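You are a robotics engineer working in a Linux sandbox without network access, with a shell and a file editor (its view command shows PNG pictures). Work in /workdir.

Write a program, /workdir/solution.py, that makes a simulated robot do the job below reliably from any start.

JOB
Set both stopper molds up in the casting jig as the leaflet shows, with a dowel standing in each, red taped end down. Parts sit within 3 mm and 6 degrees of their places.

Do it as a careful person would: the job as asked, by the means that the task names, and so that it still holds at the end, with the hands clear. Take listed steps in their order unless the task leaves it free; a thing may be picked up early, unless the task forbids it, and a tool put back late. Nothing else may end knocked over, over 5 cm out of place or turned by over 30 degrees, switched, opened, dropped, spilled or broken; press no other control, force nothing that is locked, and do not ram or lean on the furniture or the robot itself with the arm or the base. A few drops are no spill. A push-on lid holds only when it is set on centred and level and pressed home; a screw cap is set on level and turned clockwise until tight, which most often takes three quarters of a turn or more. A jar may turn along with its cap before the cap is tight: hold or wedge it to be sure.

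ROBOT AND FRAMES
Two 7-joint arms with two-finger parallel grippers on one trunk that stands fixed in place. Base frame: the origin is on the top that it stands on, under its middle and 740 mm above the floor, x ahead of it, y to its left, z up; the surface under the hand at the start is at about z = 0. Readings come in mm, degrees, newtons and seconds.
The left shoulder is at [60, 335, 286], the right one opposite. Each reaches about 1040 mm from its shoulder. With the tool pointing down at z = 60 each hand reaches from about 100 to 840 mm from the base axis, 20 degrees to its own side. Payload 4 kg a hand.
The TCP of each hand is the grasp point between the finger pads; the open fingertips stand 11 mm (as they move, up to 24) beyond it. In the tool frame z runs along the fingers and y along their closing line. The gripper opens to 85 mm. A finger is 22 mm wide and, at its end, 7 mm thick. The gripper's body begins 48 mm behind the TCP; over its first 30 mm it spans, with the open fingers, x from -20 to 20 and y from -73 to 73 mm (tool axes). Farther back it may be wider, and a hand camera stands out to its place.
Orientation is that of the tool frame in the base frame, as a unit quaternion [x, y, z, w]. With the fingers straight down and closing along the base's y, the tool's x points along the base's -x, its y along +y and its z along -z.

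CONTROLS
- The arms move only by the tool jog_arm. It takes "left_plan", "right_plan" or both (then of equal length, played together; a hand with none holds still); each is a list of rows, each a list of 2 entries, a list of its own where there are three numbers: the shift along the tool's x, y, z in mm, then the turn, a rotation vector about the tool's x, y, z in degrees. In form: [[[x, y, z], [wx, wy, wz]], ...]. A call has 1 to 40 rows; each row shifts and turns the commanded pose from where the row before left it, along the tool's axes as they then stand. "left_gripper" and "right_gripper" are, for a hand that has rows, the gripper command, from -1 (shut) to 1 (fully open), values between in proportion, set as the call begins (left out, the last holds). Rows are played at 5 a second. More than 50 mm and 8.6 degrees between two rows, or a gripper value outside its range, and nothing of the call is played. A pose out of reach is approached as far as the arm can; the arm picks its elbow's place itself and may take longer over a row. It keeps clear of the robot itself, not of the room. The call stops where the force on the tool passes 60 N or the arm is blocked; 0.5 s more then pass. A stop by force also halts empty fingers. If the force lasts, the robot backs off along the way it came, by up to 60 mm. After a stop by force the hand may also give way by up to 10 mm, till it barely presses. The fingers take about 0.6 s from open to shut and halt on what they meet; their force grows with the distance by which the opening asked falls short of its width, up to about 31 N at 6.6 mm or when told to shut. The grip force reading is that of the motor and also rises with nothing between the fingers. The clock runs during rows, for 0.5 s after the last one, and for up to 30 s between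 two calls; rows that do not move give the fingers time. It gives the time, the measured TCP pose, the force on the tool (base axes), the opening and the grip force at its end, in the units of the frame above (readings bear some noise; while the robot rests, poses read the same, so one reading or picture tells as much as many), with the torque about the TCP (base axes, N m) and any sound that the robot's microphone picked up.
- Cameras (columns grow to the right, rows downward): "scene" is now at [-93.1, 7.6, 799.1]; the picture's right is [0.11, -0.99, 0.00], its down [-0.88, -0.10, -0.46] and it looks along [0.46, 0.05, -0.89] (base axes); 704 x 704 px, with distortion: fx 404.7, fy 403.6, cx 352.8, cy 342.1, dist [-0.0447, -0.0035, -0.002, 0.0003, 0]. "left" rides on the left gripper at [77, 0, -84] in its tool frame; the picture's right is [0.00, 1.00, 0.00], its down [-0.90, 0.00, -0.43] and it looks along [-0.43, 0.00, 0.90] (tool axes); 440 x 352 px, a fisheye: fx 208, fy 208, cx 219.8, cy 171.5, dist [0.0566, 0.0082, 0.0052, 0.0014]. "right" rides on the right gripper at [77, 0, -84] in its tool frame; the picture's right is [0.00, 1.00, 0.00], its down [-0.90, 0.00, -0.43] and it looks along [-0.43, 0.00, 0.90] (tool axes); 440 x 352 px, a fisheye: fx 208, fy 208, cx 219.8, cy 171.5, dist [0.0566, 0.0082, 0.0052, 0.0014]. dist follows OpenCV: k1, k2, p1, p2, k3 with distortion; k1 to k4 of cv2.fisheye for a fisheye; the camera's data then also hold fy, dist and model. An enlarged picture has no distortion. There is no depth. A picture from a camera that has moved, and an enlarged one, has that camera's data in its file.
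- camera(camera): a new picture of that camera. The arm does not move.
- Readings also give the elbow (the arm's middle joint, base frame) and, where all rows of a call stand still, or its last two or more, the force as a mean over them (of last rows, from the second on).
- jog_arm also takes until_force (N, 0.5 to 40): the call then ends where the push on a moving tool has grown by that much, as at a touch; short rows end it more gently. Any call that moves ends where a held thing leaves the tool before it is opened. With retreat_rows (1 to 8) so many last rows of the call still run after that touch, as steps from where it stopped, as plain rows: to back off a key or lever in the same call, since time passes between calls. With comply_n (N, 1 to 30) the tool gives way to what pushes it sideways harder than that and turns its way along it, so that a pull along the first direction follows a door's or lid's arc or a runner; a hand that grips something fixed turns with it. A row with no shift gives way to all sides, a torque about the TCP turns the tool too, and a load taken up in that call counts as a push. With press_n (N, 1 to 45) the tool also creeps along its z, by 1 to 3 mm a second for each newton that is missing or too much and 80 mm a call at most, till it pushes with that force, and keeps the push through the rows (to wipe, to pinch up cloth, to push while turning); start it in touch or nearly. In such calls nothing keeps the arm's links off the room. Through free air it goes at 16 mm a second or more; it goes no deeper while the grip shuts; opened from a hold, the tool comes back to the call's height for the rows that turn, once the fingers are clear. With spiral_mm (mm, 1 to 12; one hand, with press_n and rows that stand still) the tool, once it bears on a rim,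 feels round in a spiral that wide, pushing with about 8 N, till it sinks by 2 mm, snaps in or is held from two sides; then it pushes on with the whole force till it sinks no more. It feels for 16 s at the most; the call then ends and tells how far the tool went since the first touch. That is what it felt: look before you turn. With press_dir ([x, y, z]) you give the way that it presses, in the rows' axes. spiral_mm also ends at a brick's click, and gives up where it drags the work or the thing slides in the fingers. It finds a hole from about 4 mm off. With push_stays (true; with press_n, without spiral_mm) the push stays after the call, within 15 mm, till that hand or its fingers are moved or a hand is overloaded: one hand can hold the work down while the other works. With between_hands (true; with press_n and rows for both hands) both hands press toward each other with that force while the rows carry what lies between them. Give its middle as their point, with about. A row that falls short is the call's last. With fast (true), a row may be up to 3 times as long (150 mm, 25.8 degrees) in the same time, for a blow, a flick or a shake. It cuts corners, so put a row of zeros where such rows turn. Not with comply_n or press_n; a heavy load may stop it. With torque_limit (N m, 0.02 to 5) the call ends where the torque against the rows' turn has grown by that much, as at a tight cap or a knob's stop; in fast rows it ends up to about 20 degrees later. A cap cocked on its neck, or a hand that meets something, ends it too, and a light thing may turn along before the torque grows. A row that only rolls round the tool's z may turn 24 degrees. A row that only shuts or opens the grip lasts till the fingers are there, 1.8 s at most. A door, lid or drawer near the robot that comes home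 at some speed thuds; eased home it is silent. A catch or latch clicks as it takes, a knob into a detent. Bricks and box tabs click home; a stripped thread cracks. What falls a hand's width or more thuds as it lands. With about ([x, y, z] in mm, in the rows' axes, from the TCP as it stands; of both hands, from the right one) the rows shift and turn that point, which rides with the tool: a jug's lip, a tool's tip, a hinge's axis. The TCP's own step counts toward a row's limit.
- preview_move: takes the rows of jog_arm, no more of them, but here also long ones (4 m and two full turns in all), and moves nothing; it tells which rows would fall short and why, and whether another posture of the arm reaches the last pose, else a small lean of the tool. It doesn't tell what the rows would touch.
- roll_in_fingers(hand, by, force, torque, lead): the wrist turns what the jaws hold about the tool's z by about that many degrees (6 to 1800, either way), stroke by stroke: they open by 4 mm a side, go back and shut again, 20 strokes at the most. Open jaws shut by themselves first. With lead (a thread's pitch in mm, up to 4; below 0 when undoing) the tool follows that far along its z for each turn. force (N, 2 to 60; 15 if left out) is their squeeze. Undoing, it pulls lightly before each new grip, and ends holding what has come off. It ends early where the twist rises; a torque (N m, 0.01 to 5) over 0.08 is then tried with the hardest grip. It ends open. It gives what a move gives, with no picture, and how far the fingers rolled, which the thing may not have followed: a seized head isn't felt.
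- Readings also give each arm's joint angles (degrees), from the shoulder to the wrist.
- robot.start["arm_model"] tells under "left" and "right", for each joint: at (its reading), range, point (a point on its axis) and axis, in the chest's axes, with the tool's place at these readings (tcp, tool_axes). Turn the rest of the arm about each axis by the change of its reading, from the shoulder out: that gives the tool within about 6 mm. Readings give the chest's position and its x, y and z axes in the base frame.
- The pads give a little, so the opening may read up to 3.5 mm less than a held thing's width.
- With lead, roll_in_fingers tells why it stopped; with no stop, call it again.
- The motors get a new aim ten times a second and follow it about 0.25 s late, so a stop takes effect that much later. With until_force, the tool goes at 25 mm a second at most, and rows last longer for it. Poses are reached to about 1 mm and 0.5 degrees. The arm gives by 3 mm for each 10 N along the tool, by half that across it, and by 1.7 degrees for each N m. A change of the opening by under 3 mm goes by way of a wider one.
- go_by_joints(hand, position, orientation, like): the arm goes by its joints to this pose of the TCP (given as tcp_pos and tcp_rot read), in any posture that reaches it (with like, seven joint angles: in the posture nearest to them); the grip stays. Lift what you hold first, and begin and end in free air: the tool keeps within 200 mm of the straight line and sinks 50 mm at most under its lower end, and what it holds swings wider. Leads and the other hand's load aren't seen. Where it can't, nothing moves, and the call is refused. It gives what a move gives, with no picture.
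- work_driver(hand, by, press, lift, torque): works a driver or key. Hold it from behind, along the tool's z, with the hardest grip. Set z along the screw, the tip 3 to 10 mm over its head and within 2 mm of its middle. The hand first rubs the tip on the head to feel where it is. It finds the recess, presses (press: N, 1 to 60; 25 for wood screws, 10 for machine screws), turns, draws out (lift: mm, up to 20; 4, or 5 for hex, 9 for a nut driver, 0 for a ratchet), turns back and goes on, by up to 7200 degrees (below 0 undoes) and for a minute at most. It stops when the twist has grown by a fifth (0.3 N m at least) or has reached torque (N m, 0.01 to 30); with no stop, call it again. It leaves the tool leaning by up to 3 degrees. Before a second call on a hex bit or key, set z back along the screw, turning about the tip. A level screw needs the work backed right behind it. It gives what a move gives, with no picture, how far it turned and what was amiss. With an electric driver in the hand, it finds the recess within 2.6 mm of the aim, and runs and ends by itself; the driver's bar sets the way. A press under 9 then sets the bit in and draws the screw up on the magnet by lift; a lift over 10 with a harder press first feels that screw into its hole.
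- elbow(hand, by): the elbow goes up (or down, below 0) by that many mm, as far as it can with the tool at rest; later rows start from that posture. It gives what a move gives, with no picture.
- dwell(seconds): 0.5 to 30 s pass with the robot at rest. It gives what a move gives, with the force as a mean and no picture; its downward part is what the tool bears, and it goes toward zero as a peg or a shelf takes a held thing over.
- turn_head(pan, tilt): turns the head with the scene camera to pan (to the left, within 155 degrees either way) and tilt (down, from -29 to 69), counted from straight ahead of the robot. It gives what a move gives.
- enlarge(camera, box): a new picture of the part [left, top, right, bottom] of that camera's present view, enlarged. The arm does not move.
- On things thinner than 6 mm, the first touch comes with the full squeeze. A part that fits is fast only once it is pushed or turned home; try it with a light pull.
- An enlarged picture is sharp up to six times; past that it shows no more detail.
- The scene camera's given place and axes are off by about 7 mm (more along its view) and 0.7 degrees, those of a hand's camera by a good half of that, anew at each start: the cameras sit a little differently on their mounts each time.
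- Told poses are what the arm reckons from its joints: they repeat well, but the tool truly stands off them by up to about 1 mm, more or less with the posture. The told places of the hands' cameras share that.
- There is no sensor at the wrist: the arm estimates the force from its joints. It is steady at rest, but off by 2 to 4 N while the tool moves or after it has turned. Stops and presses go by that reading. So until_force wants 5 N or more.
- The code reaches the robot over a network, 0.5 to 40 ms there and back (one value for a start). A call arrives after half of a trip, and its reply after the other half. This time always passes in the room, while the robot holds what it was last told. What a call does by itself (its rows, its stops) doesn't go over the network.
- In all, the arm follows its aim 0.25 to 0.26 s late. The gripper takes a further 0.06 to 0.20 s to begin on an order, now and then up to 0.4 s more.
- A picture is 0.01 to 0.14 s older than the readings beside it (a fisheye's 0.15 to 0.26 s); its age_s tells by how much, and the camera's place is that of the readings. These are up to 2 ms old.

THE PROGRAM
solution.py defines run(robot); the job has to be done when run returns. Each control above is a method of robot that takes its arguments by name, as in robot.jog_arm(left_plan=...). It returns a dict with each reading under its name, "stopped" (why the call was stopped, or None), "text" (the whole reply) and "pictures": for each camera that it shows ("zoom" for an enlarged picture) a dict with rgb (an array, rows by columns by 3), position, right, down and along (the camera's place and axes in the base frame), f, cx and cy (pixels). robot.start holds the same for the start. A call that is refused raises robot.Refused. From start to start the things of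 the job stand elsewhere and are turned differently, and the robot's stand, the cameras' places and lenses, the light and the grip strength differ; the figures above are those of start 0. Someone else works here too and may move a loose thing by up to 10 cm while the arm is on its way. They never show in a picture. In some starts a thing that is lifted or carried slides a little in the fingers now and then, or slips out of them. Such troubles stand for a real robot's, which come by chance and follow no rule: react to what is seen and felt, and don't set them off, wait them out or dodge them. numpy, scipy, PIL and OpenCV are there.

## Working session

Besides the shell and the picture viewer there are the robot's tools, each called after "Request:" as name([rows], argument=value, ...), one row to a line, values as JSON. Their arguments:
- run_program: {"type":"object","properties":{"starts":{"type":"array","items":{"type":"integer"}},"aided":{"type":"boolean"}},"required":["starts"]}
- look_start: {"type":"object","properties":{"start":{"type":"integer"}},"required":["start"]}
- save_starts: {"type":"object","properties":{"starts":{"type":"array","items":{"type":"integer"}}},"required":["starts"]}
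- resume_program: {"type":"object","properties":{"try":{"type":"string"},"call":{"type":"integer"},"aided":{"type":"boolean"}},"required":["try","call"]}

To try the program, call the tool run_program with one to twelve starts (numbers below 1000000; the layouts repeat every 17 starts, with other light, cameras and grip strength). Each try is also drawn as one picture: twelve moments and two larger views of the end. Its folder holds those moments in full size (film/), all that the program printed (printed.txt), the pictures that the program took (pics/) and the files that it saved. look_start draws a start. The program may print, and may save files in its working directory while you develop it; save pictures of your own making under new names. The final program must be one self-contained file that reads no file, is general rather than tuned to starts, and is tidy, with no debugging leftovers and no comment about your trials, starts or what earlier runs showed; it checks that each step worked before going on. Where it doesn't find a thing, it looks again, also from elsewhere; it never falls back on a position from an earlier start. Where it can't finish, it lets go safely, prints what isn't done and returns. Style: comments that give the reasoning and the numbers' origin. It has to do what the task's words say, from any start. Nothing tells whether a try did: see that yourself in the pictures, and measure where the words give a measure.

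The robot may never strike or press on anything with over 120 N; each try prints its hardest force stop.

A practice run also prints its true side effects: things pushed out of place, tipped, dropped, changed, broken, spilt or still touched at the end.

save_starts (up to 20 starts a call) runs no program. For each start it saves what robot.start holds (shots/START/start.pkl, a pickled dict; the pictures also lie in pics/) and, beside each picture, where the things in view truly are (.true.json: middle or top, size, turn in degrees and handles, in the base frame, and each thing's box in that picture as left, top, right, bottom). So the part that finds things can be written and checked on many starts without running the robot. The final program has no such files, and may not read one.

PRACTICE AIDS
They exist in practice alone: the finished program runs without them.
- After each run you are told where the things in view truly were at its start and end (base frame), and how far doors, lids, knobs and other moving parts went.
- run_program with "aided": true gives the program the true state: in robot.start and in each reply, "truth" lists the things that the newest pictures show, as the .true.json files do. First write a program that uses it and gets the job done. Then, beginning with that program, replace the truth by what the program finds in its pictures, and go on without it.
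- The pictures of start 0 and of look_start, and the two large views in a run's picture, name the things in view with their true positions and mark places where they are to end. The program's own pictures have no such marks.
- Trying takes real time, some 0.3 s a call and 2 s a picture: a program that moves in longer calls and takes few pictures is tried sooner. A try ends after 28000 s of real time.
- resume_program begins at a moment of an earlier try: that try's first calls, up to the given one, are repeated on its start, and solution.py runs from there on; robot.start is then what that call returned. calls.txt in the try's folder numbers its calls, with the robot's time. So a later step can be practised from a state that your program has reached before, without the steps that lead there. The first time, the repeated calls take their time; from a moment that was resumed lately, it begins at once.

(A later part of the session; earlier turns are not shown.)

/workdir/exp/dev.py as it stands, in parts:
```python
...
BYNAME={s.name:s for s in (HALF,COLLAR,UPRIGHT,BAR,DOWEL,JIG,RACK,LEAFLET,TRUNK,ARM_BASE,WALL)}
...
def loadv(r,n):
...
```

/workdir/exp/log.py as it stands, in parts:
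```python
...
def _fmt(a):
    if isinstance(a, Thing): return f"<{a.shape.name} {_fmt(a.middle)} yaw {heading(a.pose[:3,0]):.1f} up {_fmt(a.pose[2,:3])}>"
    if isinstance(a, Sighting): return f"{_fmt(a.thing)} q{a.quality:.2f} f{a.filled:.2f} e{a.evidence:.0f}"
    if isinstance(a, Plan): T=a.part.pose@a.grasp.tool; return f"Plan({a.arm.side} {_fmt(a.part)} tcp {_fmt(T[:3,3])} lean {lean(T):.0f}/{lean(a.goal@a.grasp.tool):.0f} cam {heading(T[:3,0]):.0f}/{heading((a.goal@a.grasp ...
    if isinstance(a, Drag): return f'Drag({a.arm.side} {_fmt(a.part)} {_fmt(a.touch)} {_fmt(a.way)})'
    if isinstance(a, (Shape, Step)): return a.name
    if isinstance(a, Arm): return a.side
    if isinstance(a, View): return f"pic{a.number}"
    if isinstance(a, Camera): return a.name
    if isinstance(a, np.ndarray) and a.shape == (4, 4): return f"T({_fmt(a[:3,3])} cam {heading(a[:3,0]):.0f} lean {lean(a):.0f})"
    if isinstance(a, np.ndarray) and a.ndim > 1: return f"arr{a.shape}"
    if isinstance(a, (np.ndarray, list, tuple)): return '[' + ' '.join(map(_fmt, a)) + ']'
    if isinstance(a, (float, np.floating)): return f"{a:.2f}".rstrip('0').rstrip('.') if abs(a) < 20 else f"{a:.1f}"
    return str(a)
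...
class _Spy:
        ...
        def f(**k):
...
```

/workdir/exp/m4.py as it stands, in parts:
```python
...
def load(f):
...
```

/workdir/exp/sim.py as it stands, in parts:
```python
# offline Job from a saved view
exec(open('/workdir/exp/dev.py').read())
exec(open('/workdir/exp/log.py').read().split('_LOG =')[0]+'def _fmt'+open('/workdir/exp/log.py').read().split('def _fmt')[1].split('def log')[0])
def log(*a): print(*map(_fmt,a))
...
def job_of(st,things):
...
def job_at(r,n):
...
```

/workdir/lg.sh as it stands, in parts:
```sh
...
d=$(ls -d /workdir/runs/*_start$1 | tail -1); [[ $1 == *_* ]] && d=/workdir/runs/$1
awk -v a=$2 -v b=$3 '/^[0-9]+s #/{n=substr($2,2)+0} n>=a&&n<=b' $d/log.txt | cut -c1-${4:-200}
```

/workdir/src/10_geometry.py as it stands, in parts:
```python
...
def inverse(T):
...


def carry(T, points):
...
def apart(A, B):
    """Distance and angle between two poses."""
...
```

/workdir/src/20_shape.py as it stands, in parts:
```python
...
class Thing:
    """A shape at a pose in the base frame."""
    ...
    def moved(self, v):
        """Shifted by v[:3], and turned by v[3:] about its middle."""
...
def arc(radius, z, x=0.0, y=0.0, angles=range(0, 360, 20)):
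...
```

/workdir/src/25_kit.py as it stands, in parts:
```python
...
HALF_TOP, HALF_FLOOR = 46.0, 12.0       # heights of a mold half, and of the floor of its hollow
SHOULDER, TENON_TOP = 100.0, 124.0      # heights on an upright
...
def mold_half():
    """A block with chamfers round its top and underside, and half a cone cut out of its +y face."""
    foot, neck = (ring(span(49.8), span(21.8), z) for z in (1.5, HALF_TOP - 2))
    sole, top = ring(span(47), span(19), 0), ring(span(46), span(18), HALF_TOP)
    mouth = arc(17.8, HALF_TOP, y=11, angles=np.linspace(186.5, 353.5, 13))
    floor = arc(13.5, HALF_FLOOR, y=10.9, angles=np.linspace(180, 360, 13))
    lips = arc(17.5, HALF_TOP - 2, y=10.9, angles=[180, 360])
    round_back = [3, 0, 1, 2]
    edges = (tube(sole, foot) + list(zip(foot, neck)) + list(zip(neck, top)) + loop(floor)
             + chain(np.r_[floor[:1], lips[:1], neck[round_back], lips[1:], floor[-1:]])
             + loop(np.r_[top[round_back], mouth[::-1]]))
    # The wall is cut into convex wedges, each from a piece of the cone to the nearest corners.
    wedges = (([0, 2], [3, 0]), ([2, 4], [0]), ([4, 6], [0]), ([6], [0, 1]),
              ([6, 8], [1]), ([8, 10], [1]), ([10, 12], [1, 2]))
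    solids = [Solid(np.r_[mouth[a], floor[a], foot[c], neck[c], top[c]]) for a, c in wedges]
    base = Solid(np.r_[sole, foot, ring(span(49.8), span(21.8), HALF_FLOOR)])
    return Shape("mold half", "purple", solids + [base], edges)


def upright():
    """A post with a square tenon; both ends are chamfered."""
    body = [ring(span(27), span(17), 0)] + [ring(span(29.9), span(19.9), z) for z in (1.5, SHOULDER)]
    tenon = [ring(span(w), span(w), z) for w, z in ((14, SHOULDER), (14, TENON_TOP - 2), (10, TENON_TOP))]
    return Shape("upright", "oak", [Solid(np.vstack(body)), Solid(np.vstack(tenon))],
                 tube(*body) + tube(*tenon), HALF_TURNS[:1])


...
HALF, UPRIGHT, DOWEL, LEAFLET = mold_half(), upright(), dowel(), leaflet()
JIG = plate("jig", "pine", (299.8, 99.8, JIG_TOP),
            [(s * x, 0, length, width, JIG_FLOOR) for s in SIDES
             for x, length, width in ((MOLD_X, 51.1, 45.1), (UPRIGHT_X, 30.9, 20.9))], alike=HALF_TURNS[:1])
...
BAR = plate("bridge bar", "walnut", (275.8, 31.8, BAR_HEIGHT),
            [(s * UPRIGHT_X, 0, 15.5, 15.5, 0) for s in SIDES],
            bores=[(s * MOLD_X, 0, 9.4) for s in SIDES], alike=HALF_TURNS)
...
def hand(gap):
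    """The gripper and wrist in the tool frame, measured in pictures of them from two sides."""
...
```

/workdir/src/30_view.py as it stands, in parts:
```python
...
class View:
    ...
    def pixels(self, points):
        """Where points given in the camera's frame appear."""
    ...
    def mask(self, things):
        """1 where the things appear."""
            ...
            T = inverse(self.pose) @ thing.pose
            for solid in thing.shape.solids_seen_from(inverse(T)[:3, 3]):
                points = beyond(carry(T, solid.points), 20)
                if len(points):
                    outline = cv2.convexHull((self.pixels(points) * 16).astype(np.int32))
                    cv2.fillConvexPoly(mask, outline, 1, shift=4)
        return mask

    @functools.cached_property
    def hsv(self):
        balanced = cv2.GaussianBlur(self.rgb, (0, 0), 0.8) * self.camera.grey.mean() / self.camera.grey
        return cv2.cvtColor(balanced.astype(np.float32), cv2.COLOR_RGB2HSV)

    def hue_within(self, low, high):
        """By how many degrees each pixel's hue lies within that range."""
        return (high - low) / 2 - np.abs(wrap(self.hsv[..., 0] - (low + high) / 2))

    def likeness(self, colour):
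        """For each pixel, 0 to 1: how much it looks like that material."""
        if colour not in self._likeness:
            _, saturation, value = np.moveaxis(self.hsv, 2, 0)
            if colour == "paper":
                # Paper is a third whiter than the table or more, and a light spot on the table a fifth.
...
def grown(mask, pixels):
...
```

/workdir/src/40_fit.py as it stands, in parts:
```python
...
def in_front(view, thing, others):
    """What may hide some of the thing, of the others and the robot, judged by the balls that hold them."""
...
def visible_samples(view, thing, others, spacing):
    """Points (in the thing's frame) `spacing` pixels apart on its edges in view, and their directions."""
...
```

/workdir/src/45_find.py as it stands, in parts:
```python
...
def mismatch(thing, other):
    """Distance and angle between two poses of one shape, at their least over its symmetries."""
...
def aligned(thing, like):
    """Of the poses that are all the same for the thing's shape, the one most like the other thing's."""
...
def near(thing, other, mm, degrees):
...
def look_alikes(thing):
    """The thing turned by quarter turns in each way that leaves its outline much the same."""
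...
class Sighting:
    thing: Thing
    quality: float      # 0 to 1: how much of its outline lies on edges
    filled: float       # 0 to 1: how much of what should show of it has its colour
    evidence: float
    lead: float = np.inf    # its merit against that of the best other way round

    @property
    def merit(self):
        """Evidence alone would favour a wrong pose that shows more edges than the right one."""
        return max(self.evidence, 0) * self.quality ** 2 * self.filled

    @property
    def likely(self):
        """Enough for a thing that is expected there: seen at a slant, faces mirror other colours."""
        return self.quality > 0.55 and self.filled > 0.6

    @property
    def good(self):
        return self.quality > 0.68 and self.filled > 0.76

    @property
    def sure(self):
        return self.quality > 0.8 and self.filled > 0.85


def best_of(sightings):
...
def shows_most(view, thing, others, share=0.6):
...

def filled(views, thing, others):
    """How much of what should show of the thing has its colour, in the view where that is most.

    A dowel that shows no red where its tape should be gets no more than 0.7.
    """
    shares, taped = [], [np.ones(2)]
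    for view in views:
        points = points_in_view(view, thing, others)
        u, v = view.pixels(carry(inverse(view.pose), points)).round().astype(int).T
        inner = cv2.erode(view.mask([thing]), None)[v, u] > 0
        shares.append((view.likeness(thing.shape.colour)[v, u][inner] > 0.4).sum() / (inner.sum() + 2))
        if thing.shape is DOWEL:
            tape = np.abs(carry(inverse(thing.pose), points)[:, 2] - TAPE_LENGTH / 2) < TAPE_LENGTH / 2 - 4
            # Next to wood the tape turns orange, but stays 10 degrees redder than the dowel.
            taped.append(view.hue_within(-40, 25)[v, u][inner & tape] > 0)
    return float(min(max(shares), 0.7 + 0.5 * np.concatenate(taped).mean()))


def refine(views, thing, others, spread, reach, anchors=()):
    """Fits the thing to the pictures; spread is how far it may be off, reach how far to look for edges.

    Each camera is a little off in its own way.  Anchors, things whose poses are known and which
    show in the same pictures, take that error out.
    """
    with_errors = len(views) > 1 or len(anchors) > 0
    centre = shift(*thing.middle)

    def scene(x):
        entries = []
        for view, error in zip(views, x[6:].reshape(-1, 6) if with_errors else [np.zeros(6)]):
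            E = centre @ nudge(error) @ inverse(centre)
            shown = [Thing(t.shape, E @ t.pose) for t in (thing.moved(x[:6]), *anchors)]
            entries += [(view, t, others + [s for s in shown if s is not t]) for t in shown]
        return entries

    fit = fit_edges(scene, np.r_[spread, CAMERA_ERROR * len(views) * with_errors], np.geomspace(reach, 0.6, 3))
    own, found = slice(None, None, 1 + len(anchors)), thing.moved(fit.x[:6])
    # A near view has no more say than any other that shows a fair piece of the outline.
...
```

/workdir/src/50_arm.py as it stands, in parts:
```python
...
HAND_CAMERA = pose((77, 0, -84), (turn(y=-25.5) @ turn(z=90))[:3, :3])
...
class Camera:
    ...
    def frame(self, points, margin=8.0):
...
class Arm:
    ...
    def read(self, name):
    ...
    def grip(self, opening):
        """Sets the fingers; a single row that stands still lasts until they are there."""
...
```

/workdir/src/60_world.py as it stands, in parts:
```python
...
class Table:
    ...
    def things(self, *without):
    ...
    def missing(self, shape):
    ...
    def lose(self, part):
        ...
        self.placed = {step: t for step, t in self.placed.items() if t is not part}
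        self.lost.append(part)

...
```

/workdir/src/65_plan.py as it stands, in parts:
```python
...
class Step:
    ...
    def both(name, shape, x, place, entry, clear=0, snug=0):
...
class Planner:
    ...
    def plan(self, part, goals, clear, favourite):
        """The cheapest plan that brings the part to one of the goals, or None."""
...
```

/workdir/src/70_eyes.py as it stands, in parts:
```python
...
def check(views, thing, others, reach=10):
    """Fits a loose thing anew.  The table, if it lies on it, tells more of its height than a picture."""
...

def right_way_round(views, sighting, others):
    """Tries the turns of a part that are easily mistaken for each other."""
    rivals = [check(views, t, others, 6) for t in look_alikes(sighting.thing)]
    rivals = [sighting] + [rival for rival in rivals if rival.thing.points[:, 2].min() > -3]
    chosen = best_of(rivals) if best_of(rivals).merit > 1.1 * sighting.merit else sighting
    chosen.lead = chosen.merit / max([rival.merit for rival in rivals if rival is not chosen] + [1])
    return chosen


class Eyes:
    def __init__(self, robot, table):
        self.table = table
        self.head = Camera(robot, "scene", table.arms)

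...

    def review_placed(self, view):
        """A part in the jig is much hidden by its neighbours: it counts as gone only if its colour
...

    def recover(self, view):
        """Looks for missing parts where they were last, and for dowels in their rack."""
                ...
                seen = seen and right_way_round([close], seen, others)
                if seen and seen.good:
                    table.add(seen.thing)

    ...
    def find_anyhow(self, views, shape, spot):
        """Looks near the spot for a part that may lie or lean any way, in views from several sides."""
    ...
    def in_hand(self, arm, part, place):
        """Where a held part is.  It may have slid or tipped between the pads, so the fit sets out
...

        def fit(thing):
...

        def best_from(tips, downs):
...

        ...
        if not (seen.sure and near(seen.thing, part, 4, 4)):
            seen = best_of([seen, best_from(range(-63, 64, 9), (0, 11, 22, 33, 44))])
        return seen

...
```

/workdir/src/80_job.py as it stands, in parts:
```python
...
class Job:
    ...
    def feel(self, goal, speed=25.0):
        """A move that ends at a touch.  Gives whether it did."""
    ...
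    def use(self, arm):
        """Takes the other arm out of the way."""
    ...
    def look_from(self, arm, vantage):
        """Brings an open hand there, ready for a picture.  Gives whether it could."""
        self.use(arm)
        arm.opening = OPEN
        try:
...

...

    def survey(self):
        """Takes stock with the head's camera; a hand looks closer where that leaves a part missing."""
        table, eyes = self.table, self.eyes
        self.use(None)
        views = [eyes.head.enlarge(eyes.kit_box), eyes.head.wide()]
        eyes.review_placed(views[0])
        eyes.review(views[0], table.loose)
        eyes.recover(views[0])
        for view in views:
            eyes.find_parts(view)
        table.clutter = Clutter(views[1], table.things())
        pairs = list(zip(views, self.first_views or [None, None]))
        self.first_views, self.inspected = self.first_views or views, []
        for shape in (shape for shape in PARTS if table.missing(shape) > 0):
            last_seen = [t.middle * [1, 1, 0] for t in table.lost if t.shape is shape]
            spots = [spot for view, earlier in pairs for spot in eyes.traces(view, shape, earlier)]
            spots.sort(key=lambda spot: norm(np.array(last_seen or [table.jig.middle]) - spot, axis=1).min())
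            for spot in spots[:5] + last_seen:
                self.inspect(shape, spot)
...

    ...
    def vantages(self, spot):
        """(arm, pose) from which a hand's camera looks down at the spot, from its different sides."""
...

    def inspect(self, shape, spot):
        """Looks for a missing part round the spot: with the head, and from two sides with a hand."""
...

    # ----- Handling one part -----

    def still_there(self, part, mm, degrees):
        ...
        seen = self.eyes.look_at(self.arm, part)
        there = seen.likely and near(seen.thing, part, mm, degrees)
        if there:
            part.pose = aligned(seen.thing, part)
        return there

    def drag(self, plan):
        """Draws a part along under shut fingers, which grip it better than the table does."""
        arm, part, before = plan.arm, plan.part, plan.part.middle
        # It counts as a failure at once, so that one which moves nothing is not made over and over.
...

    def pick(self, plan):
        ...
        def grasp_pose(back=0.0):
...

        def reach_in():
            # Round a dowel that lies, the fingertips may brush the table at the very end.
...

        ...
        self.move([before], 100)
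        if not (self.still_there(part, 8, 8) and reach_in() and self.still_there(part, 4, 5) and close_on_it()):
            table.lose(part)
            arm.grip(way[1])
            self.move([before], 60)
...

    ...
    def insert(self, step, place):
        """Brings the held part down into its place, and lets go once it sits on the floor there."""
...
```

View /tmp/a.png

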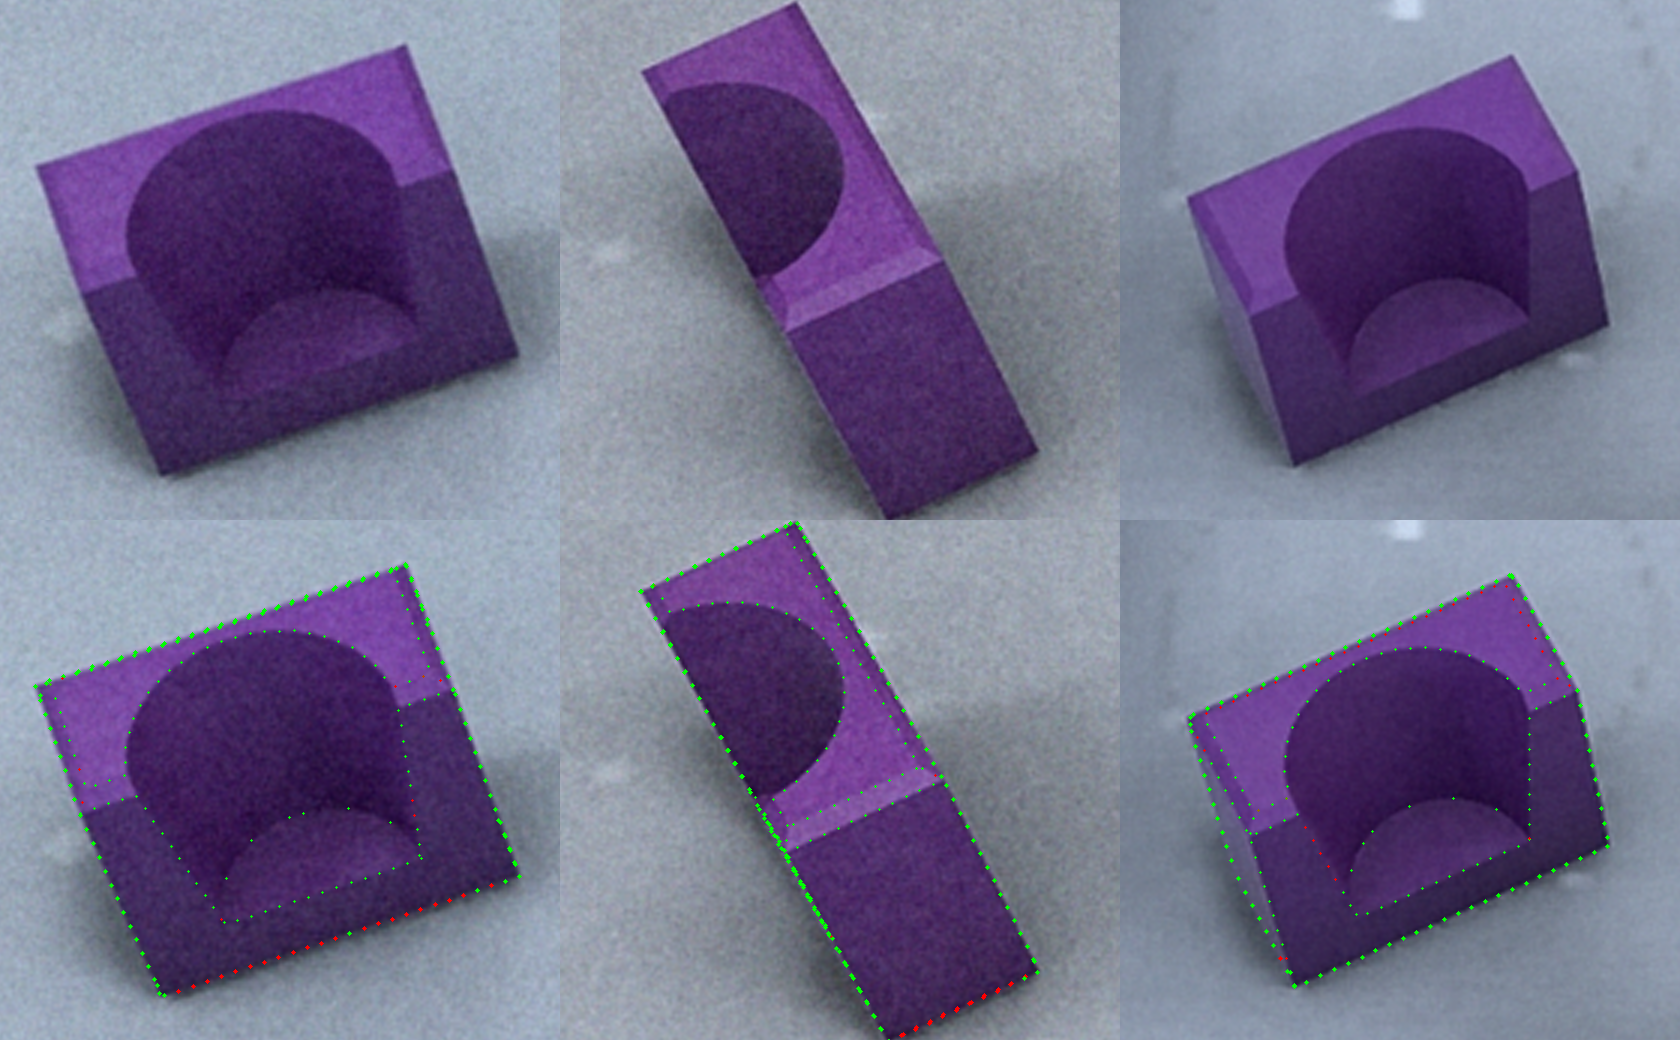

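```bash
cd /workdir && cat > /tmp/e.py <<'EOF'
import sys; sys.path.insert(0,'/workdir'); from sub import *
sub('src/25_kit.py','for z in (1.5, HALF_TOP - 2)','for z in (1, HALF_TOP - 2)')
sub('src/25_kit.py','for z in (1.5, SHOULDER)','for z in (1, SHOULDER)')
sub('src/30_view.py','''    def hue_within(''','''    @functools.cached_property
    def edges(self):
        """Lines one pixel wide, where the tone steps by about a tenth or more."""
        tone = cv2.GaussianBlur(120 * np.log(self.rgb / 40 + 1), (0, 0), 1.5)
        return cv2.Canny(tone.astype(np.uint8), 12, 24, L2gradient=True) > 0

    def hue_within(''')
sub('src/45_find.py','''def refine(views''','''def explained(views, thing, others):
    """How much of the edges that show on the thing are edges of its shape."""
    met = [np.ones(20)]
    for view in views:
        points, _ = visible_samples(view, thing, others, spacing=3)
        u, v = view.pixels(carry(inverse(view.pose) @ thing.pose, points)).round().astype(int).T
        drawn = np.zeros(view.size[::-1])
        drawn[v, u] = 1
        shows = grown(view.mask([thing]), 2) & ~grown(view.mask(in_front(view, thing, others)), 2)
        met.append(grown(drawn, 2)[view.edges & shows])
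    return np.concatenate(met).mean()


def refine(views''')
EOF
python /tmp/e.py; cat > /tmp/t6.py <<'EOF'
exec(open('/workdir/exp/sim.py').read())
cases=[(r,n,Thing(BYNAME[s],T)) for r,n,s,T in pickle.load(open('/tmp/cases.pkl','rb'))]
v=loadv('026_start14',508);t=min([t for t in v.things if t.shape is HALF],key=lambda t:norm(t.middle-[226,267,25]))
o=[x for x in v.things if x is not t];tt=right_way_round([v],check([v],t,o),o).thing
extra=[('026_start14',n,tt) for n in (180,183,277,304,334,337,365,392,419,450,477,508,511)]
res=[]
for r,n,t in cases+extra:
    v=loadv(r,n);o=[x for x in v.things if norm(x.middle-t.middle)>15]
    s=check([v],t,o,6);riv=[x for x in (check([v],x,o,6) for x in look_alikes(s.thing)) if x.thing.points[:,2].min()>-3]
    ex=[explained([v],x.thing,o) for x in [s]+riv];m=np.array([x.merit for x in [s]+riv]);m2=m*np.array(ex)**3
    row=(m[0]/m[1:].max(),m2[0]/m2[1:].max(),ex[0],s.quality)
    if row[1]<1.4 or t is tt: log(r,n,s,row)
    if t is not tt: res.append(row)
res=np.array(res);print(res.min(0),np.median(res,0))
EOF
python /tmp/t6.py;tail -2 /tmp/plan.txt
```

```text
026_start14 180 <mold half [226.2 266.2 25.9] yaw 51.6 up [1 0 -0]> q1.00 f1.00 e214 [1.01 1.02 1 1]
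026_start14 183 <mold half [226.8 266.8 25.8] yaw -171.9 up [1 0 0]> q0.92 f0.97 e195 [0.83 1.01 0.94 0.92]
026_start14 277 <mold half [226.4 266.6 26.0] yaw -168.1 up [1 0 0]> q0.97 f0.98 e146 [0.97 0.95 0.91 0.97]
026_start14 304 <mold half [226.3 266.3 25.7] yaw 65.2 up [1 0 -0]> q0.88 f1.00 e194 [1 1 1 0.88]
026_start14 334 <mold half [226.0 267.0 26.8] yaw 69.2 up [1 0 -0]> q0.99 f1.00 e212 [0.99 0.99 1 0.99]
026_start14 337 <mold half [226.7 267.7 26.7] yaw -137.2 up [1 0 0]> q0.92 f0.97 e190 [0.93 1.02 0.99 0.92]
026_start14 365 <mold half [226.5 266.7 25.8] yaw 122.4 up [1 0 -0]> q0.96 f0.98 e142 [1.02 1.02 0.9 0.96]
026_start14 392 <mold half [226.0 267.1 26.7] yaw 56.7 up [1 0 -0]> q1.00 f1.00 e205 [1 1 1 1]
026_start14 419 <mold half [226.8 267.1 25.8] yaw -73.5 up [1 -0 0]> q0.91 f1.00 e140 [0.95 1.01 0.9 0.91]
026_start14 450 <mold half [226.8 267.2 25.6] yaw -110.6 up [1 -0 0]> q0.97 f1.00 e177 [1.06 1.68 0.93 0.97]
026_start14 477 <mold half [227.1 267.0 25.8] yaw -48.8 up [1 -0 0]> q0.95 f1.00 e150 [1.07 1.05 0.89 0.95]
026_start14 508 <mold half [226.7 267.4 25.8] yaw -91.6 up [1 -0 0]> q0.99 f1.00 e179 [1.26 1.93 0.9 0.99]
026_start14 511 <mold half [226.6 267.1 25.5] yaw -105.8 up [1 -0 0]> q0.97 f0.99 e176 [1.35 2.2 0.78 0.97]
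[1.11 1.88 0.48 0.85] [2.76 5.86 0.96 0.98]
15 r8(w22 15/15) r7(w50 15/15) r1 l6(w50 15/15) l2 r1 r3 l1 r1 r0 12s
16 r8(w50 30/30) r2 r2 l2 l7(w54 0/0) l0 r1 r3 r0 r0 10s
```

```bash
cd /workdir && cat > /tmp/t7.py <<'EOF'
exec(open('/workdir/exp/sim.py').read())
import re,os
res=collections.defaultdict(list)
for d in sorted(glob.glob('/workdir/runs/02[2-6]_start*')):
    r=os.path.basename(d)
    if r in('026_start2','026_start3','026_start14'): continue
    for line in open(d+'/log.txt'):
        m=re.match(r'\d+s #(\d+) > survey',line)
        if not m: continue
        ns=sorted(int(f.split('/v')[-1][:-4]) for f in glob.glob(d+'/v*.pkl'));ns=[n for n in ns if n>int(m[1])]
        if not ns: continue
        v0=loadv(r,ns[0])
        if not any(t.shape is JIG for t in v0.things): continue
        job=job_at(r,ns[0]);t=job.table;k=2
        for step,part in t.placed.items():
            o=t.things(part)
            if shows_most(v0,part,o,.3) and k<len(ns):
                v=loadv(r,ns[k]);k+=1
                if not shows_most(v,part,o,.25): continue
                s=refine([v],part,o,(1,1,1,1.5,1.5,1),5)
                res[step.name.replace('left ','').replace('right ','')].append((s.quality,s.filled,s.evidence,*mismatch(s.thing,part)))
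                if not s.likely: log(r,ns[k-1],step,s,len(t.placed))
for k in res: a=np.array(res[k]);print(k,len(a),a.min(0)[:3],np.median(a,0),a.max(0)[3:])
EOF
time python /tmp/t7.py | tail -40
```

```text
023_start22 206 left front mold half <mold half [223.4 128.2 33.9] yaw -89.9 up [-0.02 0.02 1]> q0.82 f0.52 e73 3
023_start22 259 left front mold half <mold half [223.4 128.2 33.9] yaw -89.9 up [-0.02 0.02 1]> q0.82 f0.51 e73 4
023_start22 260 right front mold half <mold half [222.6 31.4 34.1] yaw -90.3 up [0.01 -0 1]> q0.89 f0.50 e74 4
023_start22 460 right rear mold half <mold half [246.0 31.7 33.3] yaw 90.0 up [0 0 1]> q0.45 f0.99 e28 10
023_start25 471 right rear mold half <mold half [295.7 -68.3 33.4] yaw 89.5 up [0.01 -0 1]> q0.30 f0.99 e25 10
025_start1 341 right rear mold half <mold half [296.0 -67.3 33.3] yaw 90.0 up [-0 0.01 1]> q0.30 f0.99 e29 8
025_start1 371 right rear mold half <mold half [296.0 -67.3 33.3] yaw 89.8 up [-0.01 0.01 1]> q0.30 f0.99 e30 8
025_start1 442 right rear mold half <mold half [296.0 -67.3 33.3] yaw 89.9 up [-0 0.01 1]> q0.30 f0.99 e27 9
025_start1 480 right rear mold half <mold half [296.2 -67.1 33.4] yaw 90.1 up [0.01 0.01 1]> q0.30 f0.99 e31 9
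025_start1 518 right rear mold half <mold half [296.2 -67.0 33.4] yaw 90.1 up [0.01 0 1]> q0.30 f0.99 e29 9
025_start1 556 right rear mold half <mold half [296.1 -67.2 33.3] yaw 90.2 up [0 0.01 1]> q0.30 f0.99 e28 9
025_start1 594 right rear mold half <mold half [296.2 -67.1 33.3] yaw 90.0 up [0.01 0.01 1]> q0.30 f0.99 e26 9
025_start1 632 right rear mold half <mold half [296.2 -67.1 33.3] yaw 90.2 up [0.01 0.01 1]> q0.30 f0.99 e30 9
025_start1 670 right rear mold half <mold half [296.1 -67.3 33.3] yaw 89.9 up [-0 0.01 1]> q0.30 f0.99 e27 9
025_start1 708 right rear mold half <mold half [296.2 -67.0 33.4] yaw 90.0 up [0.01 0.01 1]> q0.30 f0.99 e27 9
025_start1 746 right rear mold half <mold half [296.2 -67.1 33.4] yaw 90.1 up [0.01 0 1]> q0.25 f0.99 e31 9
025_start1 784 right rear mold half <mold half [296.1 -67.3 33.3] yaw 90.0 up [-0 0.01 1]> q0.30 f0.99 e29 9
025_start1 822 right rear mold half <mold half [296.1 -67.2 33.3] yaw 90.0 up [0 0.01 1]> q0.30 f0.99 e29 9
025_start1 860 right rear mold half <mold half [296.1 -67.2 33.3] yaw 90.0 up [0 0.01 1]> q0.30 f0.99 e27 9
025_start1 898 right rear mold half <mold half [296.2 -67.0 33.4] yaw 90.2 up [0.01 0 1]> q0.25 f0.99 e30 9
025_start1 936 right rear mold half <mold half [296.0 -67.3 33.4] yaw 89.9 up [-0 0.01 1]> q0.30 f0.99 e29 9
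025_start1 981 right rear mold half <mold half [296.0 -67.4 33.3] yaw 89.8 up [-0.01 0.01 1]> q0.30 f0.99 e30 9
025_start1 1007 right rear mold half <mold half [296.1 -67.3 33.3] yaw 89.9 up [-0 0.01 1]> q0.30 f0.99 e29 9
025_start1 1033 right rear mold half <mold half [296.0 -67.3 33.3] yaw 90.0 up [-0 0.01 1]> q0.30 f0.99 e28 9
025_start10 404 right rear mold half <mold half [344.9 -67.8 33.8] yaw 90.0 up [0.01 0.01 1]> q0.40 f0.99 e31 8
025_start10 434 right rear mold half <mold half [344.9 -67.7 33.8] yaw 90.1 up [0.01 0.01 1]> q0.40 f0.99 e30 8
025_start10 476 right rear mold half <mold half [344.8 -67.7 33.8] yaw 90.4 up [0.01 0 1]> q0.45 f0.99 e29 8
025_start10 523 right rear mold half <mold half [344.9 -67.6 33.8] yaw 90.2 up [0.01 0.01 1]> q0.45 f0.99 e31 10
026_start16 250 left front mold half <mold half [324.0 28.1 33.8] yaw -90.6 up [0.01 -0.01 1]> q0.90 f0.53 e78 3
026_start16 317 left front mold half <mold half [324.0 28.1 33.8] yaw -90.5 up [0.01 -0.01 1]> q0.90 f0.55 e78 4
026_start16 318 right front mold half <mold half [323.4 -67.4 33.9] yaw -90.4 up [0.01 -0.01 1]> q0.84 f0.49 e77 4
026_start16 659 right rear mold half <mold half [346.4 -67.4 33.1] yaw 89.1 up [-0.01 0.01 1]> q0.45 f0.99 e32 8
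026_start16 753 left rear mold half <mold half [346.7 28.7 33.2] yaw 90.0 up [-0.01 0.01 1]> q0.45 f0.99 e27 10
026_start16 754 right rear mold half <mold half [346.4 -67.4 33.2] yaw 89.4 up [-0.01 0 1]> q0.45 f0.99 e32 10
rear mold half 120 [ 0.25  0.82 22.16] [ 0.88  0.99 33.81  0.58  0.5 ] [1.12 2.03]
front mold half 112 [ 0.73  0.39 58.94] [ 0.88  0.96 77.46  0.7   0.86] [1.11 2.11]
collar 46 [  0.96   0.96 117.08] [  1.     0.99 159.39   0.34   0.6 ] [0.88 1.06]
upright 86 [ 0.79  0.99 38.5 ] [ 0.95  0.99 60.05  0.45  0.37] [0.82 1.05]
bridge bar 35 [  0.98   0.99 251.78] [  1.     1.   296.4    0.4    0.16] [0.86 0.51]
dowel 38 [ 0.91  0.98 48.27] [ 0.97  0.98 55.85  0.48  0.15] [1.   0.35]
real	0m51.311s
user	0m48.652s
sys	0m2.271s
```

```bash
cd /workdir && cat > /tmp/e.py <<'EOF'
import sys; sys.path.insert(0,'/workdir'); from sub import *
f='src/45_find.py'
sub(f,'''    lead: float = np.inf    # its merit against that of the best other way round
''','''    mistakable: bool = False    # whether it would look much the same some other way round
''')
sub(f,'return self.quality > 0.8 and self.filled > 0.85','return self.quality > 0.8 and self.filled > 0.85 and not self.mistakable')
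f='src/70_eyes.py'
cut(f,'def right_way_round','class Eyes','''def right_way_round(views, sighting, others):
    """Tries the turns of a part that are easily mistaken for each other; the edges within the outline
    tell them apart.  Turns that look the same score within a tenth of each other."""
    rivals = [check(views, t, others, 6) for t in look_alikes(sighting.thing)]
    rivals = [sighting] + [rival for rival in rivals if rival.thing.points[:, 2].min() > -3]
    scores = np.array([rival.merit * explained(views, rival.thing, others) ** 3 for rival in rivals])
    possible = scores >= 0.75 * scores.max()
    chosen = sighting if possible[0] else rivals[np.argmax(scores)]
    chosen.mistakable = possible.sum() > 1
    return chosen


''')
cut(f,'    def review_placed','    def recover','''    def seems_gone(self, views, part):
        """A part in the jig has its outline hidden by its neighbours, or mirrors their colour; never both."""
        seen = refine(views, part, self.table.things(part), (1, 1, 1, 1.5, 1.5, 1), 5)
        log('  placed', seen, mismatch(seen.thing, part))
        return seen.quality + seen.filled < 1.1 or seen.evidence < 10

''')
sub(f,'if seen and seen.good:','if seen and seen.good and not seen.mistakable:')
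sub(f,'''            seen = best_of([seen, best_from(range(-63, 64, 9), (0, 11, 22, 33, 44))])
        return seen''','''            seen = best_of([seen, best_from(range(-63, 64, 9), (0, 11, 22, 33, 44))])
        return right_way_round(views, seen, others + anchors)''')
f='src/80_job.py'
sub(f,'''    def survey(self):
        """Takes stock with the head's camera; a hand looks closer where that leaves a part missing."""
''','''    def survey(self):
        """Checks on all parts: first on those that lie about, since they may hide some in the jig."""
        table, eyes = self.table, self.eyes
        self.take_stock()
        self.use(None)
        doubtful = []
        for part in table.placed.values():
            view = eyes.head.frame(part.points, 15)
            if shows_most(view, part, table.things(part), 0.3) and eyes.seems_gone([view], part):
                doubtful.append(part)
        for part in [t for t in doubtful if eyes.seems_gone(self.views_round(t.shape, t.middle), t)]:
            table.lose(part)
        if table.lost:
            self.take_stock()

    def take_stock(self):
        """Goes over the loose parts with the head's camera; a hand looks closer where that leaves one missing."""
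''')
sub(f,'''        eyes.review_placed(views[0])
''','')
cut(f,'    def inspect(','    # ----- Handling one part','''    def views_round(self, shape, spot):
        """Pictures of as much as the shape may cover round the spot: the head's, and two of a hand."""
        self.use(None)
        region = np.r_[arc(60 + shape.size.max() / 2, 0, *spot[:2]), arc(60, 130, *spot[:2])]
        views = [self.eyes.head.frame(region)]
        for arm, T in self.vantages(spot * [1, 1, 0]):
            new_side = all(norm((T @ HAND_CAMERA - view.pose)[:3, 3]) > 110 for view in views)
            if len(views) < 3 and new_side and self.look_from(arm, T):
                views.append(arm.camera.frame(region))
        return views

    def inspect(self, shape, spot):
        """Looks for a missing part round the spot, unless that has just been done."""
        if self.table.missing(shape) > 0 and not any(s is shape and norm(p - spot) < 50 for s, p in self.inspected):
            self.inspected.append((shape, spot))
            views = self.views_round(shape, spot)
            if len(views) > 1:
                self.eyes.find_anyhow(views, shape, spot)

''')
cut(f,'        there = seen.likely and near(seen.thing, part, mm','    def drag','''        there = seen.likely and near(seen.thing, part, mm, degrees)
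        if there or seen.sure:
            part.pose = aligned(seen.thing, part)
        else:
            self.table.lose(part)
        return there

''')
cut(f,'        def reach_in','        self.use(arm)\n        arm.opening = plan.opening','''        def as_expected(felt):
            if not felt:
                table.lose(part)
            return felt

        def reach_in():
            # Round a dowel that lies, the fingertips may brush the table at the very end.
            self.feel(grasp_pose())
            return as_expected(apart(grasp_pose(), arm.tcp)[0] < 4)

        def close_on_it():
            if apart(grasp_pose(), arm.tcp)[0] > 1.5:
                self.feel(grasp_pose(), 10)
            arm.grip(0)
            return as_expected(plan.grasp.width - 4.5 < arm.gap < plan.grasp.width + 2)

''')
sub(f,'''and close_on_it()):
            table.lose(part)
''','''and close_on_it()):
''')
sub('src/60_world.py','''        self.lost.append(part)''','''        self.lost = [t for t in self.lost if t is not part] + [part]''')
sub('exp/log.py','''e{a.evidence:.0f}"''','''e{a.evidence:.0f}{'?' * int(a.mistakable)}"''')
EOF
python /tmp/e.py; cat > /tmp/t8.py <<'EOF'
# replay look_at and in_hand views: way round + pose change vs. the logged one
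exec(open('/workdir/exp/sim.py').read())
import re,os
res=collections.defaultdict(list)
for d in sorted(glob.glob(sys.argv[1])):
    r=os.path.basename(d);seenn=set()
    for line in open(d+'/log.txt'):
        m=re.match(r'\d+s #(\d+) (look_at|in_hand) -> <([a-z ]+) \[(\S+) (\S+) (\S+)\].* q(\S+) f(\S+)',line)
        if not m: continue
        n=int(m[1]);p=np.array([float(m[k]) for k in(4,5,6)]);v=loadv(r,n)
        if m[2]=='look_at':
            t=min([t for t in v.things if t.shape.name==m[3]],key=lambda t:norm(t.middle-p));o=[x for x in v.things if x is not t]
            s0=check([v],t,o);s=right_way_round([v],s0,o)
        else:
            views=[loadv(r,n-1),v];t=v.things[-1];job=job_of(int(r.split('start')[1]),v.things[:-1]);tb=job.table
            an=[tb.jig]+[x for x in tb.placed.values() if x.shape is BAR and t.shape is DOWEL]
            job.eyes.jig_views=lambda *a:(views,an,tb.things(*an))
            arm=job.arms[views[0].camera.name=='right'];arm.tcp=v.hands[views[0].camera.name=='right'].pose
            _r=right_way_round;keep=[]
            def right_way_round(a,b,c): keep.append(b);return _r(a,b,c)
            s=job.eyes.in_hand(arm,t,t);right_way_round=_r;s0=keep[0]
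        res[m[2],m[3]].append((s.quality-float(m[7]),s.quality,s.filled,s.mistakable,norm(s.thing.middle-p)))
        if s is not s0 or not s.likely or norm(s.thing.middle-p)>1.5: log(r,n,m[2],s0,'=>',s if s is not s0 else '',p)
for k in sorted(res): a=np.array(res[k],float);print(k,len(a),a.mean(0),a.min(0)[1:3])
EOF
(python /tmp/t8.py '/workdir/runs/02[23]_start*' > /tmp/o1.txt 2>&1 &) ; time python /tmp/t8.py '/workdir/runs/02[56]_start*' | cut -c1-220| tail -40; cat /tmp/o1.txt | cut -c1-220
```

```text
026_start14 392 look_at <mold half [226.4 267.6 26.2] yaw 34.7 up [1 0 0]> q0.82 f1.00 e101 => <mold half [226.0 267.1 26.7] yaw 56.9 up [1 0 -0]> q1.00 f1.00 e205? [227.7 269.2 26.0]
026_start14 419 look_at <mold half [226.5 266.6 25.3] yaw 45.1 up [1 0 0.01]> q0.93 f1.00 e149? =>  [225.1 265.0 26.9]
026_start14 450 look_at <mold half [226.7 267.0 25.9] yaw -168.0 up [1 -0 -0]> q0.94 f1.00 e139 => <mold half [226.8 267.2 25.9] yaw -139.8 up [1 0 0]> q0.97 f1.00 e190 [226.8 267.2 26.0]
026_start14 477 look_at <mold half [226.7 266.5 25.1] yaw 42.5 up [1 0 0.01]> q0.90 f1.00 e158? =>  [227.3 265.2 28.4]
026_start14 508 look_at <mold half [226.9 267.5 26.9] yaw 106.1 up [1 -0 0]> q0.95 f0.99 e149 => <mold half [226.7 267.4 25.9] yaw -71.7 up [1 -0 0]> q0.98 f1.00 e180 [226.6 267.1 26.1]
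026_start14 511 look_at <mold half [226.3 266.7 25.8] yaw -139.1 up [1 -0 -0.01]> q0.95 f1.00 e143 => <mold half [226.6 267.1 25.5] yaw -105.5 up [1 -0 0]> q0.97 f0.99 e176 [226.4 266.7 25.9]
026_start14 518 in_hand <mold half [278.7 306.0 64.8] yaw -31.0 up [1 0.01 -0.03]> q0.87 f0.99 e147 => <mold half [278.8 306.1 64.7] yaw 1.7 up [1 -0.01 0.01]> q0.95 f1.00 e204 [279.3 305.8 64.2]
026_start2 540 look_at <mold half [336.1 30.1 40.4] yaw 90.3 up [-0.06 -1 0]> q0.89 f0.98 e169 =>  [335.7 32.6 35.7]
026_start2 556 look_at <mold half [336.2 33.1 37.2] yaw 90.2 up [-0.02 1 0]> q0.63 f0.94 e106 => <mold half [335.3 32.8 37.9] yaw 90.1 up [-0.02 -1 -0.01]> q0.95 f0.95 e168? [335.2 33.0 37.4]
026_start2 571 look_at <mold half [336.5 28.6 45.0] yaw -89.9 up [-0.01 -1 -0.01]> q0.78 f0.97 e125? =>  [336.2 27.4 42.7]
026_start2 586 look_at <mold half [335.6 25.4 39.3] yaw -90.4 up [0.08 -1 -0.02]> q0.84 f0.94 e131? =>  [334.5 31.1 50.0]
026_start2 602 look_at <mold half [335.3 26.3 39.0] yaw -90.3 up [0.05 -1 -0.06]> q0.96 f0.97 e158? =>  [336.5 29.1 44.8]
026_start2 620 look_at <mold half [336.8 28.9 44.3] yaw -89.8 up [-0.01 -1 -0.04]> q0.65 f0.87 e90 => <mold half [336.8 28.9 43.7] yaw 90.2 up [0 -1 -0.03]> q0.96 f0.78 e166 [335.2 28.9 43.8]
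026_start2 670 look_at <mold half [337.4 27.3 40.9] yaw -91.2 up [0.07 -0.99 -0.08]> q0.87 f0.95 e118? =>  [336.3 28.3 43.0]
026_start2 733 look_at <mold half [335.2 29.2 43.8] yaw -89.1 up [-0.04 -0.99 -0.14]> q0.80 f0.96 e122 => <mold half [335.3 29.0 44.7] yaw -89.1 up [-0.03 1 0.07]> q0.96 f0.97 e124? [336.2 29.2 43.7]
026_start2 749 look_at <mold half [335.3 29.4 43.4] yaw -89.0 up [-0.04 -0.99 -0.14]> q0.84 f0.95 e129? =>  [336.1 29.6 41.9]
026_start2 765 look_at <mold half [334.6 33.4 36.9] yaw -89.1 up [-0.11 -0.99 -0.04]> q0.81 f0.96 e145 => <mold half [334.6 33.4 36.9] yaw -89.3 up [-0.11 0.99 0.03]> q0.95 f0.97 e160? [334.4 33.5 36.6]
026_start3 136 in_hand <mold half [344.6 -69.0 51.4] yaw 89.9 up [0.01 -0.01 1]> q0.95 f0.99 e227 => <mold half [345.6 -68.9 51.5] yaw -91.0 up [-0.02 -0.01 -1]> q0.69 f0.97 e142 [344.5 -68.9 52.0]
026_start3 303 in_hand <mold half [496.1 -370.8 63.9] yaw -11.3 up [1 0.01 0]> q0.94 f0.98 e202 =>  [496.8 -370.8 62.5]
026_start3 333 in_hand <mold half [488.0 -370.1 64.3] yaw -6.2 up [1 0.04 -0]> q0.99 f0.99 e231 =>  [488.3 -371.3 63.2]
026_start3 362 in_hand <mold half [495.0 -369.8 63.5] yaw 119.3 up [1 -0.02 0]> q0.98 f0.98 e208 =>  [495.7 -370.0 62.1]
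026_start3 392 in_hand <mold half [486.9 -368.8 64.4] yaw -34.8 up [1 0.03 -0.02]> q1.00 f0.99 e245 =>  [487.2 -370.0 63.3]
026_start3 450 in_hand <mold half [486.4 -370.2 65.2] yaw -19.7 up [1 0.03 -0.01]> q0.98 f1.00 e232 =>  [486.7 -371.4 64.1]
026_start3 510 in_hand <mold half [487.4 -370.4 65.2] yaw -18.4 up [1 0.04 -0.01]> q1.00 f1.00 e240 =>  [487.7 -371.5 64.2]
026_start3 568 in_hand <mold half [486.6 -370.1 64.3] yaw -13.8 up [1 0.02 -0]> q0.98 f1.00 e239 =>  [487.0 -371.3 63.1]
026_start3 627 in_hand <mold half [486.5 -370.7 63.9] yaw -29.6 up [1 0.01 -0.01]> q1.00 f0.99 e239 =>  [486.8 -371.9 62.8]
026_start3 686 in_hand <mold half [486.6 -369.2 64.8] yaw -47.1 up [1 0.01 -0.01]> q0.99 f1.00 e227 =>  [487.2 -370.5 63.4]
026_start3 716 in_hand <mold half [495.8 -371.0 64.4] yaw -26.7 up [1 0.02 0.01]> q0.93 f0.99 e208 =>  [496.5 -371.0 63.1]
026_start3 745 in_hand <mold half [485.9 -369.7 64.3] yaw -58.3 up [1 0.01 -0.01]> q1.00 f1.00 e234 =>  [486.4 -371.0 63.1]
026_start3 825 in_hand <mold half [479.1 -374.7 65.2] yaw 13.8 up [1 0.01 -0.01]> q0.99 f0.98 e218? =>  [480.3 -375.6 63.9]
('in_hand', 'bridge bar') 7 [0.   0.98 1.   0.   0.06] [0.97 1.  ]
('in_hand', 'collar') 10 [-0.    1.    0.99  0.    0.05] [0.98 0.97]
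('in_hand', 'dowel') 10 [0.   0.96 0.99 0.3  0.43] [0.93 0.98]
('in_hand', 'mold half') 77 [0.07 0.95 0.99 0.08 0.7 ] [0.69 0.97]
('in_hand', 'upright') 18 [0.01 0.96 0.99 0.   0.46] [0.89 0.99]
('look_at', 'bridge bar') 13 [-0.    0.97  1.    0.    0.04] [0.94 0.99]
('look_at', 'collar') 12 [-0.    0.96  0.99  0.    0.05] [0.88 0.97]
('look_at', 'dowel') 37 [0.   0.96 0.98 0.08 0.08] [0.88 0.92]
('look_at', 'mold half') 138 [0.05 0.96 0.99 0.34 0.73] [0.78 0.78]
('look_at', 'upright') 28 [0.01 0.99 1.   0.   0.22] [0.97 0.99]
real	8m35.054s
user	8m27.893s
sys	0m1.714s
```

```bash
cd /workdir && pkill -f t8.py; cat > /tmp/e.py <<'EOF'
import sys; sys.path.insert(0,'/workdir'); from sub import *
f='src/45_find.py'
sub(f,'''    evidence: float
''','''    evidence: float
    scene: list         # (view, the thing as that camera sees it, what may hide it)
''')
sub(f,'''def explained(views, thing, others):''','''def explained(scene):''')
sub(f,'''    met = [np.ones(20)]
    for view in views:''','''    met = [np.ones(20)]
    for view, thing, others in scene:''')
sub(f,'''def filled(views, thing, others):''','''def filled(scene):''')
sub(f,'''    shares, taped = [], [np.ones(2)]
    for view in views:''','''    shares, taped = [], [np.ones(2)]
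    for view, thing, others in scene:''')
cut(f,'    own, found = slice',None,'''    own = slice(None, None, 1 + len(anchors))
    fitted = scene(fit.x)[own]
    # A near view has no more say than any other that shows a fair piece of the outline.
    say = 40 / np.maximum(fit.outline[own], 40)
    quality = say @ fit.met[own] / max(say @ fit.outline[own], 20)
    return Sighting(thing.moved(fit.x[:6]), quality, filled(fitted), fit.evidence[own].sum(), fitted)


''')
sub('src/70_eyes.py','explained(views, rival.thing, others)','explained(rival.scene)')
EOF
python /tmp/e.py; sed -i 's/norm(s.thing.middle-p)>1.5/norm(s.thing.middle-p)>2.2/' /tmp/t8.py; export OMP_NUM_THREADS=1 OPENBLAS_NUM_THREADS=1
(python -u /tmp/t8.py '/workdir/runs/02[23]_start*' > /tmp/o1.txt 2>&1 &) ; timeout 560 python -u /tmp/t8.py '/workdir/runs/02[56]_start[13]*' | cut -c1-220| grep -v start14| tail -40; cat /tmp/o1.txt | cut -c1-220
```

```text
025_start1 182 in_hand <mold half [273.9 -67.6 84.3] yaw -90.0 up [-0 -0 1]> q0.98 f1.00 e260 => <mold half [273.6 -67.9 84.4] yaw 90.0 up [0 0 1]> q0.95 f1.00 e178 [274.1 -67.7 84.4]
025_start10 218 in_hand <mold half [324.8 -68.1 84.0] yaw -89.9 up [-0.01 -0.01 1]> q0.99 f1.00 e257 => <mold half [324.4 -68.1 84.2] yaw 90.1 up [0 0.01 1]> q0.93 f1.00 e166? [325.0 -68.1 84.1]
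('in_hand', 'bridge bar') 6 [-0.    0.99  1.    0.    0.05] [0.98 1.  ]
('in_hand', 'collar') 7 [-0.    1.    0.99  0.    0.04] [1.   0.96]
('in_hand', 'dowel') 10 [-0.    0.96  0.99  0.    0.44] [0.93 0.99]
('in_hand', 'mold half') 69 [0.07 0.96 1.   0.06 0.7 ] [0.83 0.99]
('in_hand', 'upright') 14 [0.01 0.96 0.99 0.   0.44] [0.89 0.99]
('look_at', 'bridge bar') 9 [-0.    0.96  1.    0.    0.04] [0.94 0.99]
('look_at', 'collar') 8 [-0.    0.95  0.99  0.    0.06] [0.88 0.97]
('look_at', 'dowel') 37 [0.   0.96 0.98 0.08 0.08] [0.88 0.92]
('look_at', 'mold half') 110 [0.06 0.96 0.99 0.3  0.53] [0.85 0.93]
('look_at', 'upright') 22 [0.02 0.99 1.   0.   0.24] [0.97 1.  ]
022_start10 199 in_hand <mold half [323.7 -67.4 83.7] yaw -90.3 up [-0 -0 1]> q0.99 f1.00 e248 => <mold half [323.1 -67.3 82.9] yaw 89.6 up [-0 0 -1]> q0.95 f1.00 e167 [323.9 -67.4 83.9]
022_start10 391 in_hand <dowel [333.9 -68.7 240.9] yaw -90.3 up [-0.01 -0.01 1]> q0.89 f0.99 e125 =>  [334.0 -63.1 246.0]
```

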